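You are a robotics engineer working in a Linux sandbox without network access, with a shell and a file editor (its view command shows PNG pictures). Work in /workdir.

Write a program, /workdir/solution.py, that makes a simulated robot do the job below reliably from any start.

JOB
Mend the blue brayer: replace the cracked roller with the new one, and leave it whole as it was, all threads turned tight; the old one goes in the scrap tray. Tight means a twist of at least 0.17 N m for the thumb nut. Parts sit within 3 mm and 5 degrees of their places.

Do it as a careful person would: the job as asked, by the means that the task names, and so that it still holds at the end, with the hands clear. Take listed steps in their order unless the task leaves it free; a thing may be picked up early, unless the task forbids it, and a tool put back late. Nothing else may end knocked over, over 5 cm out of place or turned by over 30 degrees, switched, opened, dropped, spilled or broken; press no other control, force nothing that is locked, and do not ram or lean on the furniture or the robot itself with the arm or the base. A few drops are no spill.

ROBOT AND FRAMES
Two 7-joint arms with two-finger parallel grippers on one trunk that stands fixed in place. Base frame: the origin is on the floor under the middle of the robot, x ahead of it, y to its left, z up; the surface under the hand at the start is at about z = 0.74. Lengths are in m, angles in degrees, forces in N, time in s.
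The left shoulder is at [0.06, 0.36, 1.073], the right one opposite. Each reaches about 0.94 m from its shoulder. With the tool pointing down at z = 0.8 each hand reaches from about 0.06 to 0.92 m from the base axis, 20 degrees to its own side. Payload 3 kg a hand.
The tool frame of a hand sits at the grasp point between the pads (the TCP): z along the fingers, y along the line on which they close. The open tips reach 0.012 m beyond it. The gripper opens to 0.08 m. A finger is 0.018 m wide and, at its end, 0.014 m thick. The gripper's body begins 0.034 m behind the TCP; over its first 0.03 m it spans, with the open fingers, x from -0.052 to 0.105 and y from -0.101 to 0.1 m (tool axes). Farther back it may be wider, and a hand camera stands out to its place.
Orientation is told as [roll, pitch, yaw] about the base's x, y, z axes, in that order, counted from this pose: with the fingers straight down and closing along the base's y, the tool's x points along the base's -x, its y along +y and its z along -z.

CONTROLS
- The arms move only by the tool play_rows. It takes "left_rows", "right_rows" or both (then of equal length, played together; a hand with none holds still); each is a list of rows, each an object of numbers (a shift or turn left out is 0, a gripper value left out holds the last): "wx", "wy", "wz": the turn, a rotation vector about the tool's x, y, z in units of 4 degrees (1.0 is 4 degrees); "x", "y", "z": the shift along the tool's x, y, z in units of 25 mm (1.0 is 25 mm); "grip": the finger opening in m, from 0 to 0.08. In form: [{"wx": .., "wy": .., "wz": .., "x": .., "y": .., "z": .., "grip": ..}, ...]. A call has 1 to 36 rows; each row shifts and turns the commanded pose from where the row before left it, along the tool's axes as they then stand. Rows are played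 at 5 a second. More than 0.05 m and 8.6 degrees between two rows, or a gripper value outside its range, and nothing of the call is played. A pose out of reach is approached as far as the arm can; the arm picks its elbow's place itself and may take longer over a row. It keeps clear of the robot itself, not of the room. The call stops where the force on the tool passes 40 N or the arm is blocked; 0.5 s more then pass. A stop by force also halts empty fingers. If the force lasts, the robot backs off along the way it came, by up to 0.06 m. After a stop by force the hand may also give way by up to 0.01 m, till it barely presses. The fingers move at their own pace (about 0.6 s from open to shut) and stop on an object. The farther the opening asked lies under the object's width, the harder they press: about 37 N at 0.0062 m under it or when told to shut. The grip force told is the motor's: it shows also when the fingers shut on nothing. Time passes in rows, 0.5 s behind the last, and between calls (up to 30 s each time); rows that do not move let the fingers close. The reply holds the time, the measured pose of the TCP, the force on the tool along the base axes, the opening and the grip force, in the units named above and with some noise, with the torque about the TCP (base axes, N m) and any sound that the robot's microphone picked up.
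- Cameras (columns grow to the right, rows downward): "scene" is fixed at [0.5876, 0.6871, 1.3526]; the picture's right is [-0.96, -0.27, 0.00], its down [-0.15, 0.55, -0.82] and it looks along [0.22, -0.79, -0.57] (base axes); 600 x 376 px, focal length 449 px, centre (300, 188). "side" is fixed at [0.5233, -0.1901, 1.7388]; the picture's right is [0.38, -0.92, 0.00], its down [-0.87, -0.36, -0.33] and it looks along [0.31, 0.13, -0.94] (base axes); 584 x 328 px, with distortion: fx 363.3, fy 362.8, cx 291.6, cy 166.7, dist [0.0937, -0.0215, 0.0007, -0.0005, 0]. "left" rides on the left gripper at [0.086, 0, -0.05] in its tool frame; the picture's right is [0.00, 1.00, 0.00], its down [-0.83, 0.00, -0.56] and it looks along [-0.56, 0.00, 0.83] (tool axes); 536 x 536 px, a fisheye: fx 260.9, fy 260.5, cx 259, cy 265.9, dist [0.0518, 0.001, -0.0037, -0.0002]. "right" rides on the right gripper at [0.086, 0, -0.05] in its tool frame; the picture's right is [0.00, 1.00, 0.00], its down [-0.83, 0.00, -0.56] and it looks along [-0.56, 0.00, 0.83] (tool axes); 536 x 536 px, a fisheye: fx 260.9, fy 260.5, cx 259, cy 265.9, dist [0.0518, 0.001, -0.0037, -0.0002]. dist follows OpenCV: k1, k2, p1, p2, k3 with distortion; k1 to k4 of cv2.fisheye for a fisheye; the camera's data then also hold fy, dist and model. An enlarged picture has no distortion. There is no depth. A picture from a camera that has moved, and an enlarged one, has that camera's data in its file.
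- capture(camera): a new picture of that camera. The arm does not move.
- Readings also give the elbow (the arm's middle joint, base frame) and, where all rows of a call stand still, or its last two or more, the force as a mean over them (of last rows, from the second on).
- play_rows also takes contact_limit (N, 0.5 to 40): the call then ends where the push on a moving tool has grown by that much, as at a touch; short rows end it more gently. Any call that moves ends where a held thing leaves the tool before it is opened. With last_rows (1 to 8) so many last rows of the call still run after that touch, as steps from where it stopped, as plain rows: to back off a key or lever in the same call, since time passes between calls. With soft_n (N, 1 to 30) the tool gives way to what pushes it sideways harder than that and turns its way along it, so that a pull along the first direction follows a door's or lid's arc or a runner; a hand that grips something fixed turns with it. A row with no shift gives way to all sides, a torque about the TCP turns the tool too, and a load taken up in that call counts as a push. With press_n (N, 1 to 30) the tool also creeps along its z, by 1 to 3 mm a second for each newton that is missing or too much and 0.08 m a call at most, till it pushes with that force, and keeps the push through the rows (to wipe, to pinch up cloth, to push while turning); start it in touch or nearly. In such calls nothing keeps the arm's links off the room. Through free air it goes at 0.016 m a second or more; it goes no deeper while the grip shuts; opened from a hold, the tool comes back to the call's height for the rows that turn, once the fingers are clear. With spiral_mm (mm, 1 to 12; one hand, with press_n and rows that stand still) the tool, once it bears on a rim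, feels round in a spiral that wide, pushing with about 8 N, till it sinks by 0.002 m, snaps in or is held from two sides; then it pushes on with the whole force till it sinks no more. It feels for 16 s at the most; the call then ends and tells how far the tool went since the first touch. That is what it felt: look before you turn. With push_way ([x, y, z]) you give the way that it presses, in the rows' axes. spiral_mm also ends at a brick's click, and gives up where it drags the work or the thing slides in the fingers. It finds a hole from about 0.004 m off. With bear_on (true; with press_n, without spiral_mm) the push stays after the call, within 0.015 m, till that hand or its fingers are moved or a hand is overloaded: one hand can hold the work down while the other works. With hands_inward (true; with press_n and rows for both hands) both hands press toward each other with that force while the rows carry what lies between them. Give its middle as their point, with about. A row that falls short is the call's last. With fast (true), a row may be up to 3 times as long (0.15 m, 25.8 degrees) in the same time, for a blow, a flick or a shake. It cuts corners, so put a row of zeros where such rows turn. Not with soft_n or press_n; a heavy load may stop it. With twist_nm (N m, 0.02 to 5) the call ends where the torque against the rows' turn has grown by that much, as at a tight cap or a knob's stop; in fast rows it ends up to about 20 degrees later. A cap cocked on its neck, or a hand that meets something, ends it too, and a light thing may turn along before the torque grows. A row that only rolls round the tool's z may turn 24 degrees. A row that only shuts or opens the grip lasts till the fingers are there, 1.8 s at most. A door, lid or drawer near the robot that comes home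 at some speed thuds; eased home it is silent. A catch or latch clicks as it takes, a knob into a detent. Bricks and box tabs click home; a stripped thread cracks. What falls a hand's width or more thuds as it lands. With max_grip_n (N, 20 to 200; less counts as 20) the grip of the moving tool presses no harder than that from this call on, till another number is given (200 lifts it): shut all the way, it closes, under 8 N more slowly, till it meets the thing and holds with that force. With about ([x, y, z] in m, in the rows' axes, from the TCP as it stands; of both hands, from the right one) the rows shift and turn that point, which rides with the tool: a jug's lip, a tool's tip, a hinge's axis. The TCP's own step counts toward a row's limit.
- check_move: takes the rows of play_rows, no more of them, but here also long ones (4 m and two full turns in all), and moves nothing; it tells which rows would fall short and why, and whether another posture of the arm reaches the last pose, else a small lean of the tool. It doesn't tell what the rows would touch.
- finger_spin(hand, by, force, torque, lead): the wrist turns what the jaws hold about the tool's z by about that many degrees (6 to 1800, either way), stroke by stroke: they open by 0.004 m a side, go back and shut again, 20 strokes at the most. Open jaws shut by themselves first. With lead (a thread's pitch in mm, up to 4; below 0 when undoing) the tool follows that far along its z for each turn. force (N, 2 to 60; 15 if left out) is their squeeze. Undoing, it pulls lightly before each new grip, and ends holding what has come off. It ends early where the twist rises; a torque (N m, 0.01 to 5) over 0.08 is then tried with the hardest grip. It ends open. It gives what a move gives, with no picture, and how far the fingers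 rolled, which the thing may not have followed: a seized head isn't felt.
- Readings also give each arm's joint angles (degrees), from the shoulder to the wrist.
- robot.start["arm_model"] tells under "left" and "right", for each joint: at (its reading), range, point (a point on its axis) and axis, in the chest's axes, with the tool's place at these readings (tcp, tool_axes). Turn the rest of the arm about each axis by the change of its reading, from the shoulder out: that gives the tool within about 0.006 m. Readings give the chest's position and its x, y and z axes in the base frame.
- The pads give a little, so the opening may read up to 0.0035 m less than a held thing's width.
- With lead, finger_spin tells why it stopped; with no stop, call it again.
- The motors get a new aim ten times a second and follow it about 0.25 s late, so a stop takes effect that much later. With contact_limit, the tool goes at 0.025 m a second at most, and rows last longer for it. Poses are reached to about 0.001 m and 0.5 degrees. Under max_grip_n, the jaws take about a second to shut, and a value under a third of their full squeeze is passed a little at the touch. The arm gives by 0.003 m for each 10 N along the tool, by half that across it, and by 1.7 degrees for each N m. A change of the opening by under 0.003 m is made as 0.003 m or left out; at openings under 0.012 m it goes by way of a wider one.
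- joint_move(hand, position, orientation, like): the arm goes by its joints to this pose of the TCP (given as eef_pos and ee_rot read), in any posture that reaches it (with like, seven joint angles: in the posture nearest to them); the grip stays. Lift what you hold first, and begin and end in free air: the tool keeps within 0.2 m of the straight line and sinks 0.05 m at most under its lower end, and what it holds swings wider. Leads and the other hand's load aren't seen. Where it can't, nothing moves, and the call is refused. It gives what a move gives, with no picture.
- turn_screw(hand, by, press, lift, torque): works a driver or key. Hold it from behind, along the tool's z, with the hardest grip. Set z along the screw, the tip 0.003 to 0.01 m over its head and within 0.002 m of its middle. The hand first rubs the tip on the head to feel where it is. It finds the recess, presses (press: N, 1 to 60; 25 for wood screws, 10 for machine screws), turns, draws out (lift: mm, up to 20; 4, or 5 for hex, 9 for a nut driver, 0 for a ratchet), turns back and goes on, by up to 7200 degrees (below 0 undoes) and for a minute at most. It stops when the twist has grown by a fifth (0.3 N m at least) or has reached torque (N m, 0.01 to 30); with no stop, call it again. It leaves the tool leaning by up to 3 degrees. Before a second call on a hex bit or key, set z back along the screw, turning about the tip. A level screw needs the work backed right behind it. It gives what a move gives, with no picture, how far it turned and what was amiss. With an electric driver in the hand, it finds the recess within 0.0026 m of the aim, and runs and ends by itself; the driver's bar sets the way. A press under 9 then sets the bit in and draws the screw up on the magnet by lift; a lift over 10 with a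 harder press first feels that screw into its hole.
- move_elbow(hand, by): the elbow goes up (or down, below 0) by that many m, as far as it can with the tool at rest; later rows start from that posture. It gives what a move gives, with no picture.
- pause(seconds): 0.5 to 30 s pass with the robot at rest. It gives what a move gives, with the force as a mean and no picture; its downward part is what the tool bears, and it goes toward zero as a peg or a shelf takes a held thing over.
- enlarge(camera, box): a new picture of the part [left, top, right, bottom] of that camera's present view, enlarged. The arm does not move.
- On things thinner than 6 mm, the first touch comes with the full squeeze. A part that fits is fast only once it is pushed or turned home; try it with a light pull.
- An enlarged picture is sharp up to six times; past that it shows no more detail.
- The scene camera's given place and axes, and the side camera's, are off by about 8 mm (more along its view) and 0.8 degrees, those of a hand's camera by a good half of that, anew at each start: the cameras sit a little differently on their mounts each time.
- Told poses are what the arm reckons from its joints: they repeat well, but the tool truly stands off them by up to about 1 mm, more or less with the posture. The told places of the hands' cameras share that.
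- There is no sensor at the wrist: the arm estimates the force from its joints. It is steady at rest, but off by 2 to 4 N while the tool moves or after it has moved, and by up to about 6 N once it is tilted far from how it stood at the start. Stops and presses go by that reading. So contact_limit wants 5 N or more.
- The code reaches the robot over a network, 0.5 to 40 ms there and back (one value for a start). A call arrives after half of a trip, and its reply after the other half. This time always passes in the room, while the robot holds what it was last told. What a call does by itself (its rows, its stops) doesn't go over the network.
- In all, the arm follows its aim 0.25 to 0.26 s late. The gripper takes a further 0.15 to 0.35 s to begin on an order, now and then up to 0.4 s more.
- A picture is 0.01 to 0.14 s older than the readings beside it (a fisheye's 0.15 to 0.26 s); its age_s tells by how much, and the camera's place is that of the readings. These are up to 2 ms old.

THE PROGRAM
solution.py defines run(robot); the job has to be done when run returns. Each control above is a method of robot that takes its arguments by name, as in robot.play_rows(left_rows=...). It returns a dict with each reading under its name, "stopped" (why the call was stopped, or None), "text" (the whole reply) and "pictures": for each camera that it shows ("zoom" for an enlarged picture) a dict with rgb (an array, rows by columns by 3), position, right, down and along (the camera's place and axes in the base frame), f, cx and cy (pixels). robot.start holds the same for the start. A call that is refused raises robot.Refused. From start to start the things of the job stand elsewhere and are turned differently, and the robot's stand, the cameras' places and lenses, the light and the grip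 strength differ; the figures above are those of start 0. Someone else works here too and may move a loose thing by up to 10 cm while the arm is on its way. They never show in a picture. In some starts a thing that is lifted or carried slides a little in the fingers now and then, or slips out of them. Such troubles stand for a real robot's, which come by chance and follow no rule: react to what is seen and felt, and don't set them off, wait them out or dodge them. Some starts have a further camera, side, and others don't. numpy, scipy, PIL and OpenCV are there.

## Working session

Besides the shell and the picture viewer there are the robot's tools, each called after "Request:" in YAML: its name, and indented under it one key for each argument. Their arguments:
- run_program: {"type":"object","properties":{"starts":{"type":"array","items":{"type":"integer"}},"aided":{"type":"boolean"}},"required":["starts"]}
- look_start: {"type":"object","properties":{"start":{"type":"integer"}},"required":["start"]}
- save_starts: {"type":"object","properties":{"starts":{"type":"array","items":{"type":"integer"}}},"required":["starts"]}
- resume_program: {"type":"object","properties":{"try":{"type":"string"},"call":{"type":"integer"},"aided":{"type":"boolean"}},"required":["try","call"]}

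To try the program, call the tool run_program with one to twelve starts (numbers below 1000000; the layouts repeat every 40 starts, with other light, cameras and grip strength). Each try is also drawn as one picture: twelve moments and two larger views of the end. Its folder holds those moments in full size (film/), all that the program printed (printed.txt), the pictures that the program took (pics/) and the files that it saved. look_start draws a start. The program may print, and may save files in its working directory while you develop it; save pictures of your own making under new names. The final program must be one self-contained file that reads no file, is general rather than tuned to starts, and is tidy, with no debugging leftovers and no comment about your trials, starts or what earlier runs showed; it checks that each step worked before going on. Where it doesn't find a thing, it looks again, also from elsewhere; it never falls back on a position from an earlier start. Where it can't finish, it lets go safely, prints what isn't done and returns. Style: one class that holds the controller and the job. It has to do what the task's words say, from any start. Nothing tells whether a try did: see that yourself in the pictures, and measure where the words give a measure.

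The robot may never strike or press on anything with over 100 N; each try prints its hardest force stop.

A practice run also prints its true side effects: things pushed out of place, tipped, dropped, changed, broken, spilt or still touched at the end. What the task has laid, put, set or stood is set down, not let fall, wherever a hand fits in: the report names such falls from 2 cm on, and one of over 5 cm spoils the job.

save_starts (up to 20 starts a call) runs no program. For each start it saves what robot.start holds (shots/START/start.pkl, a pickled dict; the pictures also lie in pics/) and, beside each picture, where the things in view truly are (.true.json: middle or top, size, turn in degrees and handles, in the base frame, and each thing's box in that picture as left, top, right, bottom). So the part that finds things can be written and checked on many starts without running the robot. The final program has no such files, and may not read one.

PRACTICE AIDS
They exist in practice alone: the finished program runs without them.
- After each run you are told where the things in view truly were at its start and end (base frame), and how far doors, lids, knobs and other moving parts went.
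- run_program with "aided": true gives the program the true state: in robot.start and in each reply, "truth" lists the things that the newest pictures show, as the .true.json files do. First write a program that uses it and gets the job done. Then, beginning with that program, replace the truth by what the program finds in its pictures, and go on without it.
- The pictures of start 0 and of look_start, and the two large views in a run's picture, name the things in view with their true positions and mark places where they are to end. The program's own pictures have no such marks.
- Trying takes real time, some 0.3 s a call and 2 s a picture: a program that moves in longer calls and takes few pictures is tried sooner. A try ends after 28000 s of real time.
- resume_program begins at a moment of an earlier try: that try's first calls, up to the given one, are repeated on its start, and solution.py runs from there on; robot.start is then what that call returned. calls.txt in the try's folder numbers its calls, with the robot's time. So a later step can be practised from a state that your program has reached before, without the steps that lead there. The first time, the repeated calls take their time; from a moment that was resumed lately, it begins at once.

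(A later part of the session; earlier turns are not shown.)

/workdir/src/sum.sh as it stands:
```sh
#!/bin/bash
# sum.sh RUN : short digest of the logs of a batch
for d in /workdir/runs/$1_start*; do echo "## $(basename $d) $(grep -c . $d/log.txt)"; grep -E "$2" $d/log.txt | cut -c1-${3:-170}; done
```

```bash
cd /workdir/src; ./sum.sh 029 "INJECTED|spot .* True|FAILED" 175 | grep -v "board\|scrap tray\|spot right brayer\|cradle" | sed 's/  */ /g; s/cpu [0-9.]* //; s/thumb //; s/spot right/R/; s/spot left/L/; s/\(\[0\.[0-9]*, 0\.[0-9]*, 0\.[0-9]*\).*/\1/' | awk '/^##/{c=0} {c++} c<=16' | cut -c1-150
```

```text
## 029_start121 373
 47 70.6 R new roller True [ 695.6 -120.3 770.3][ 0. -0.5 14.1] err[0.6 0.7 0.3] yaw 14.1/14.0 tilt 0 [0.77]
 125 236.9 INJECTED slip 12 14 [574.9 -31.1 752.6][ 0.1 0. 59.9]
 146 269.2 R near nut True [575.2 -29.1 734.9][ 1.3 -0.7 -0. ] err[ 0.2 3.8 -5.1] yaw -0.0/-37.0 tilt 0 [0.76, 0.75, 0.55
 234 455.8 INJECTED slip 21 37 [ 630. -159.1 798.7][0.1 0.3 3. ]
 256 491.2 R keeper plate True [ 621.7 -133.3 769.2][ -0.5 -31.4 7.2] err[ 1.1 2.3 -6.1] yaw 7.2/7.0 tilt 33 [0.67, 0.67, 0.54
 270 515.0 INJECTED slip 8 16 [664.2 -36.9 792.1][-1.8 -6.1 25.3]
 288 542.0 R keeper plate True [648.9 -67.7 736.2][-1.3 -1.9 32.3] err[ 0.3 2.7 -3.3] yaw 32.3/33.0 tilt 0 [0.73, 0.73, 0.72
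 355 628.8 INJECTED slip 27 34 [702. 324.7 793.5][2.5 0.6 3.5]
 387 667.3 L cracked roller True [698.3 384.6 767.5][ 0. -0.3 2.8] err[ 0.3 -0.4 1.5] yaw 2.8/3.0 tilt 135 [0.66, 0.66, 0.66
 409 699.7 INJECTED slip 14 22 [648.1 4.3 798.9][18.3 -0.4 10.4]
 427 726.6 R new roller True [651.5 3.3 763.2][-0.1 -0.3 10.2] err[0.5 1.3 1.2] yaw 10.2/10.0 tilt 17 [0.75, 0.75, 0.75
 560 888.8 INJECTED slip 5 17 [574.9 -12.8 763.7][-0.2 0.3 62.2]
 581 922.8 R near nut True [573.9 -36.2 752.5][-0.1 -0.1 -0. ] err[-0.1 3.8 -3.5] yaw -0.0/-48.0 tilt 0 [0.7, 0.69, 0.45
 812 1375.0 L near nut True [627.3 357.7 771.4][-166.5 68.3 17.5] err[ 79.9 376.3 760.5] yaw 17.5/172.0 tilt 180 [0.7, 0.46, 0.44
 827 1388.6 FAILED
## 029_start123 598
 47 69.9 R new roller True [ 813.7 -367.3 768.4][ 0. 0. 105.5] err[1.7 0.7 0.4] yaw 105.5/105.0 tilt 0 [0.79]
 180 364.4 INJECTED slip 9 22 [ 742.7 -188.3 776. ][-0.3 -0.1 47.6]
 201 397.8 R far nut True [ 748. -173.1 735.4][-0.4 -1.3 0. ] err[ 2.8 -0.1 -4.6] yaw 0.0/-25.0 tilt 0 [0.81, 0.81, 0.53
 237 455.5 INJECTED slip 25 40 [ 731.3 -393.3 791.5][0.4 0.1 2.8]
 258 487.9 R keeper plate True [ 726.5 -375. 764.8][ -0.2 -23.2 10.1] err[ 2.5 -0.4 -0.9] yaw 10.1/10.0 tilt 23 [0.78, 0.78, 0.78
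 270 503.2 INJECTED slip 2 14 [ 727.7 -416.8 781.4][ 0.4 -16.6 7.2]
 287 526.8 R keeper plate True [ 728.3 -392.7 764.6][ 1.3 -23.1 15.6] err[ 2.7 -1.1 -1.6] yaw 15.6/16.0 tilt 24 [0.73, 0.55, 0.55
 345 611.5 INJECTED slip 25 37 [670.1 207.3 887.2][ -0.1 0. -12.1]
 385 672.4 L cracked roller True [690.4 176.7 768.3][-0.1 -6.7 4.3] err[ 0.4 -0.3 0.3] yaw 4.3/-176.0 tilt 54 [0.67, 0.66, 0.66
 427 727.9 INJECTED slip 24 25 [ 731.8 -123.2 804.2][24.7 -0.1 10. ]
 449 756.6 R new roller True [ 730. -121.2 771.5][ 2. -0.3 10.3] err[ 0. -0.2 1.5] yaw 10.3/-170.0 tilt 90 [0.83, 0.83, 0.83
 582 910.2 INJECTED slip 9 16 [ 675. -127.5 800.3][ 0.1 0. 80.8]
 632 992.0 R near nut True [ 681.7 -225.3 755.8][153.4 18.8 175.2] [0.55, 0.52, 0.5
 645 1004.2 FAILED
## 029_start128 115
 45 68.0 R new roller True [ 768. -231.6 764.9][ 0.1 3.9 119.2] err[ 0. -0.6 -0.1] yaw 119.2/119.0 tilt 5 [0.66]
 121 227.2 INJECTED slip 2 15 [604.5 -19.7 800.1][-0.3 0.1 85.3]
 142 258.5 R near nut True [612.5 -2.6 777.8][14.1 -5.9 -0.9] err[ 0.6 3.5 -5.5] yaw -0.9/-1.0 tilt 16 [0.63, 0.55, 0.38
 153 278.0 INJECTED slip 5 12 [599.4 -86.7 775.9][ 2. 3.7 -82.2]
 280 491.4 R near nut True [784.8 202.9 750.6][-21.4 -0.9 0.2] err[ 72.6 167.8 -30.9] yaw 0.2/20.0 tilt 0 [0.83, 0.51, 0.48
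 404 702.0 R near nut True [787.2 202.7 750.7][-21.6 -1.3 0.3] err[ 75. 167.6 -30.8] yaw 0.3/20.0 tilt 0 [0.82, 0.63, 0.55
 422 733.2 R near nut True [637.2 70.3 792.7][-177. 63.8 27.2] err[-81.4 29.4 0.2] yaw 27.2/20.0 tilt 0 [0.64, 0.54, 0.52
 440 764.6 R near nut True [636.4 71.2 793.5][-176.3 63.9 26.9] err[-82.2 30.4 1. ] yaw 26.9/20.0 tilt 0 [0.66, 0.53, 0.5
 458 796.3 R near nut True [635. 69.7 797.1][-175.7 64.9 27.7] err[-83.7 28.9 4.7] yaw 27.7/20.0 tilt 0 [0.61, 0.54, 0.53
 458 796.3 FAILED
## 029_start136 80
 46 69.0 R new roller True [ 762.6 -114. 770.7][ 0. 0.1 179.2] err[-0.4 -0. 0.7] yaw 179.2/-1.0 tilt 0 [0.69]
 123 236.9 INJECTED slip 11 20 [ 627.2 -101. 752.6][ 0.2 0.3 48.3]
 158 293.9 L near nut True [ 599.7 -108.1 755.2][177. 0.4 180. ] err[-0.2 -2.6 -0.8] yaw 180.0/-64.0 tilt 180 [0.83, 0.82, 0.64
 171 307.9 FAILED
## 029_start145 103
 45 70.8 R new roller True [ 580.8 -271.6 761.7][ -0. 0.8 107.1] err[ 1.8 -2.6 -0.3] yaw 107.1/-74.0 tilt 0 [0.75]
 123 233.4 INJECTED slip 5 22 [ 627.8 -256.3 792. ][-0.2 -0.1 48.7]
 200 355.0 R near nut True [682.9 464.7 756.3][-126.4 89.4 -131.3] err[-55.2 644. -32.7] yaw -131.3/-1.0 tilt 0 [0.55, 0.53, 0.51
 340 591.7 FAILED
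## 029_start154 362
 47 69.1 R new roller True [ 637.8 -347.2 767.6][ 0. -0. 71.1] err[-0.2 0.8 -0.4] yaw 71.1/-109.0 tilt 0 [0.78]
 76 102.2 INJECTED slip 5 13 [ 633.2 -415.8 805.3][-0.1 0. 23.3]
 93 119.1 R new roller True [ 637.2 -373.4 768.2][-0. -0.7 56.6] err[-0.8 0.6 0.2] yaw 56.6/-123.0 tilt 67 [0.77, 0.76, 0.76
 190 295.8 INJECTED slip 9 15 [582.4 -86.7 756.6][-0.2 -0.1 46. ]
 211 328.2 R near nut True [583.1 -77.5 734.7][1. 0. 0.] err[ 0.1 3.4 -5.3] yaw 0.0/-50.0 tilt 0 [0.71, 0.71, 0.49
 218 341.0 INJECTED slip 5 8 [ 595.4 -144.3 752.7][-0.2 -0.3 30.1]
 235 364.0 R near nut True [ 591.8 -127. 734.5][0.8 0.6 0. ] err[-0.2 1.9 -5.5] yaw 0.0/-50.0 tilt 0 [0.69, 0.69, 0.63
 324 549.6 INJECTED slip 28 38 [ 735.1 -326.9 762.8][ 0.2 -0. 76.7]
 346 584.7 R keeper plate True [ 734.5 -319.9 739.5][ 1.1 0.6 74.6] err[ 0.9 0.3 -1. ] yaw 74.6/75.0 tilt 0 [0.8, 0.79, 0.79
 361 599.3 INJECTED slip 3 10 [ 745.7 -370.2 752.3][ 0. 0.1 83.2]
 406 661.7 R keeper plate True [ 745.7 -363.1 739.8][ 1. -0.2 80.4] err[ 0.6 0.2 -0.6] yaw 80.4/81.0 tilt 0 [0.78, 0.75, 0.75
 461 733.0 INJECTED slip 10 38 [687. -29.5 817.4][ 5.6 -4.3 -83.9]
 479 755.5 R cracked roller True [706.4 -57.3 762.7][-0. -0.1 98.9] err[ 0.4 -0.3 0.7] yaw 98.9/99.0 tilt 68 [0.69, 0.69, 0.69
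 679 1063.3 INJECTED slip 16 21 [704.7 14.6 801.1][ -0.2 -0.1 105.1]
 810 1279.0 FAILED
## 029_start162 213
 45 69.1 R new roller True [820.1 -96. 763.1][ 0. 0.1 105.3] err[0.1 1. 1.1] yaw 105.3/105.0 tilt 0 [0.76]
 57 90.7 INJECTED slip 11 37 [ 807. -164.6 791.1][-14.7 -4.4 88.8]
 70 105.3 R new roller True [ 816.1 -132.1 762.7][-0. -0.4 94.1] err[0.1 0.9 0.7] yaw 94.1/94.0 tilt 22 [0.76, 0.75, 0.75
 169 301.2 INJECTED slip 14 18 [ 735.4 -252.7 756. ][-0.3 0.3 0. ]
 190 334.7 R near nut True [ 733.1 -249.3 736.7][ 0.3 -1.1 -0. ] err[ 2.9 -0.3 -3.3] yaw -0.0/-101.0 tilt 0 [0.72, 0.7, 0.54
 199 348.9 INJECTED slip 4 5 [ 735.4 -269.7 751.8][ 0.3 -0.2 0. ]
 216 372.8 R near nut True [ 737.7 -270.3 736.3][ 0.2 -1.4 -0. ] err[ 3.5 -0.3 -3.7] yaw -0.0/-101.0 tilt 0 [0.72, 0.7, 0.56
 286 531.5 INJECTED slip 8 20 [ 636.8 -289.8 780.2][ 0.3 -0. 37. ]
 307 566.1 R far nut True [ 646.4 -276.9 736.1][-0.2 0.2 -0. ] err[ 1.4 -0.9 -3.9] yaw -0.0/-35.0 tilt 0 [0.77, 0.76, 0.58
 314 581.0 INJECTED slip 8 17 [ 611.3 -353.6 770.7][-0.1 -0.1 29.8]
 331 605.0 R far nut True [ 620.5 -337.4 734.3][-0.5 0.2 -0. ] err[ 1.5 -3.3 -5.7] yaw -0.0/-81.0 tilt 0 [0.73, 0.73, 0.53
 374 665.0 INJECTED slip 9 21 [ 583.6 -302. 800.2][ 0. 0.3 53.9]
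 395 699.1 R keeper plate True [ 637.5 -182.1 773.9][ 7.4 4.4 -10.6] err[26.8 97.1 6.9] yaw -10.6/35.0 tilt 22 [0.7, 0.7, 0.69
 416 729.9 R keeper plate True [ 637.4 -181.9 771.6][ 8.3 1.3 -11.1] err[26.1 97.3 4.3] yaw -11.1/35.0 tilt 22 [0.7, 0.69, 0.69
 438 759.6 R keeper plate True [ 637.5 -181.8 773.5][ 7.5 4.3 -10.7] err[26.8 97.4 6.6] yaw -10.7/35.0 tilt 22 [0.7, 0.69, 0.69
## 029_start197 83
 46 70.3 R new roller True [ 827.5 -141.1 751.6][-0.3 -7.9 67.8] err[ 14.5 3.9 -16.4] yaw 67.8/63.0 tilt 0 [0.47, 0.45]
 104 133.1 FAILED
```

```bash
cd /workdir/runs; awk '$1>=560 && $1<=720' 029_start121/log.txt | grep -v "False - \|steer miss" | sed 's/  */ /g; s/thumb //' | cut -c1-210 | head -42
```

```text
 560 888.8 INJECTED slip 5 17 [574.9 -12.8 763.7][-0.2 0.3 62.2]
 562 890.6 retrieve
 564 893.1 find near nut
 581 922.8 spot right near nut True [573.9 -36.2 752.5][-0.1 -0.1 -0. ] err[-0.1 3.8 -3.5] yaw -0.0/-48.0 tilt 0 cpu 12.5 [0.7, 0.69, 0.45, 0.43, 0.38, 0.38, 0.36, 0.35]
 581 922.8 retrieve -> False
 581 922.8 insert -> False
 581 922.8 choose_bench -> [625.1 89.5 740. ][-0. -0. 9.9] gaps 0.0498 0.036 F [-3.9, -1.0, -0.2]
 585 932.0 match brayer 1 True share [0.54, 0.55] step [-1.3 -0.7 -0. 0. -0. -0.3] err[-1. 0. 0.] yaw 9.6/10.0 tilt 0
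 587 937.3 ease left [603.7 208.9 766. ][180. 20. 99.6] -> 0.0008 gaps 0.0498 0.036 F [-2.6, -1.5, 1.3]
 588 938.9 close_on left [603.7 208.9 766. ][180. 20. 99.6] -> True gaps 0.0264 0.036 F [-2.3, -1.9, 1.6]
 588 938.9 take near nut Way(right,[573.9 -36.2 774. ][-179.9 -0.1 -120. ])
 591 943.4 match near nut 1 True share [0.75] step [ 0.7 -1.9 2.4 0.5 0.1 0. ] err[ 0.6 1.8 -1.1] yaw -0.0/-48.0 tilt 0
 595 948.7 ease right [574.6 -38.2 776.4][ 179.8 0.3 -120. ] -> 0.0002 gaps 0.0264 0.036 F [-2.4, 0.8, -1.2]
 596 949.8 close_on right [574.6 -38.2 776.4][ 179.8 0.3 -120. ] -> True gaps 0.0264 0.0238 F [-2.3, 0.8, -1.3]
 596 949.8 take -> True
 596 949.8 insert
 602 956.1 match near nut 1 True share [0.69] step [ 0.4 0.2 0.6 -0. 0.3 0. ] err[-0.2 1.8 -0.1] yaw 99.8/-8.0 tilt 1
 602 956.1 match brayer 1 True share [0.66] step [ 1.2 -0.4 -0. 0. -0. -0.2] err[ 0.4 -0.2 0. ] yaw 9.4/10.0 tilt 0
 608 960.2 match near nut 1 True share [0.72] step [ 0.2 -0.3 0. -0. -0. -0. ] err[-0.5 1.9 -0.7] yaw 99.6/-8.0 tilt 0
 608 960.2 match brayer 1 True share [0.71] step [ 0.1 0.6 -0. -0. 0. -0.2] err[ 0.5 0.4 -0. ] yaw 9.2/10.0 tilt 0
 610 974.0 ! {'press_n': 5, 'spiral_mm': 3.0} stopped in row 2 (right hand): it sank and bears again, or is held from two sides; the commanded pose is now the measured one ['the right tool went since the first 
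 610 974.0 screw_down near nut
 614 979.2 match brayer 1 True share [0.66] step [-3.8 -2.5 -0. 0. 0. -0.6] err[-0.4 1.4 -0. ] yaw 8.6/8.0 tilt 0
 614 979.2 match near nut 1 True share [0.74] step [ 0.1 -0.2 0.6 0. 0. -0. ] err[-0.4 1.5 -0.1] yaw 98.6/-90.0 tilt 0
 614 979.2 nut_rise near nut -> 0.0059 gaps 0.0231 0.0314 F [-1.2, 0.4, 1.7]
 618 989.3 ! {'twist_nm': 0.25} stopped in row 4 (left hand): the held thing left the tool; the commanded pose is now the measured one ['stopped in row 4 (left hand): the held thing left the tool; the commanded
 626 1010.5 turn_down near nut 24 -> False gaps 0.0 0.0234 F [-4.8, -3.5, 3.1]
 629 1014.1 match brayer 1 True share [0.51, 0.73] step [-1.1 -1.6 -0. 0. -0. -2.9] err[-1.2 0.9 -0. ] yaw 5.8/5.0 tilt 0
 629 1014.1 match near nut 1 True share [0.73] step [ 0.2 -0.3 -1.8 0. 0. 0. ] err[-0.4 0.3 0.1] yaw 95.8/-32.0 tilt 0
 629 1014.1 nut_rise near nut -> 0.0041 gaps 0.0 0.0323 F [-2.9, 0.1, 0.5]
 641 1045.0 turn_down near nut 24 -> False gaps 0.0 0.0234 F [1.3, -2.0, 0.2]
 644 1048.3 match brayer 1 True share [0.67] step [-1.2 -1.9 -0. 0. 0. -0.6] err[-1.7 -0.1 -0. ] yaw 5.2/5.0 tilt 0
 644 1048.3 match near nut 1 True share [0.75] step [ 0.3 -0.9 -1.6 0. 0. 0. ] err[ 0.2 -0.1 0.5] yaw 95.2/-35.0 tilt 0
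 644 1048.3 nut_rise near nut -> 0.0025 gaps 0.0 0.0314 F [-0.9, 0.1, -0.2]
 656 1098.7 turn_down near nut 8 -> False gaps 0.0 0.0234 F [-1.9, -0.2, 0.4]
 659 1101.9 match brayer 1 False share [0.13, 0.16] step [-0. -0. 0. 0. -0. 0.] err[-12.7 21.9 -0. ] yaw 5.2/-17.0 tilt 0
 659 1101.9 match near nut 1 True share [0.35, 0.75] step [ 0.5 1.8 -2.4 -0. 0. 0. ] err[-0.6 0.9 0.1] yaw 95.2/-36.0 tilt 0
 659 1101.9 nut_rise near nut -> 0.0001 gaps 0.0 0.0314 F [-1.3, -1.1, -0.6]
 661 1108.7 ! {'twist_nm': 0.25} None ['heard: thud, thud'] F [-4.0, -0.4, -0.2] [0.1, -1.7, -3.1] T [0.22, -0.22, 0.21]
 663 1115.7 ! {'twist_nm': 0.25} None ['heard: thud'] F [-1.3, -0.7, -1.8] [-1.1, -2.1, -1.9] T [0.0, -0.14, 0.19]
 669 1139.3 ! {'twist_nm': 0.25} stopped in row 12 (right hand): the torque grew by the amount asked; the commanded pose is now the measured one ['stopped in row 12 (right hand): the torque grew by the amount a
 671 1146.8 turn_down near nut 8 -> False gaps 0.0 0.0 F [-3.9, 1.6, 1.2]
```

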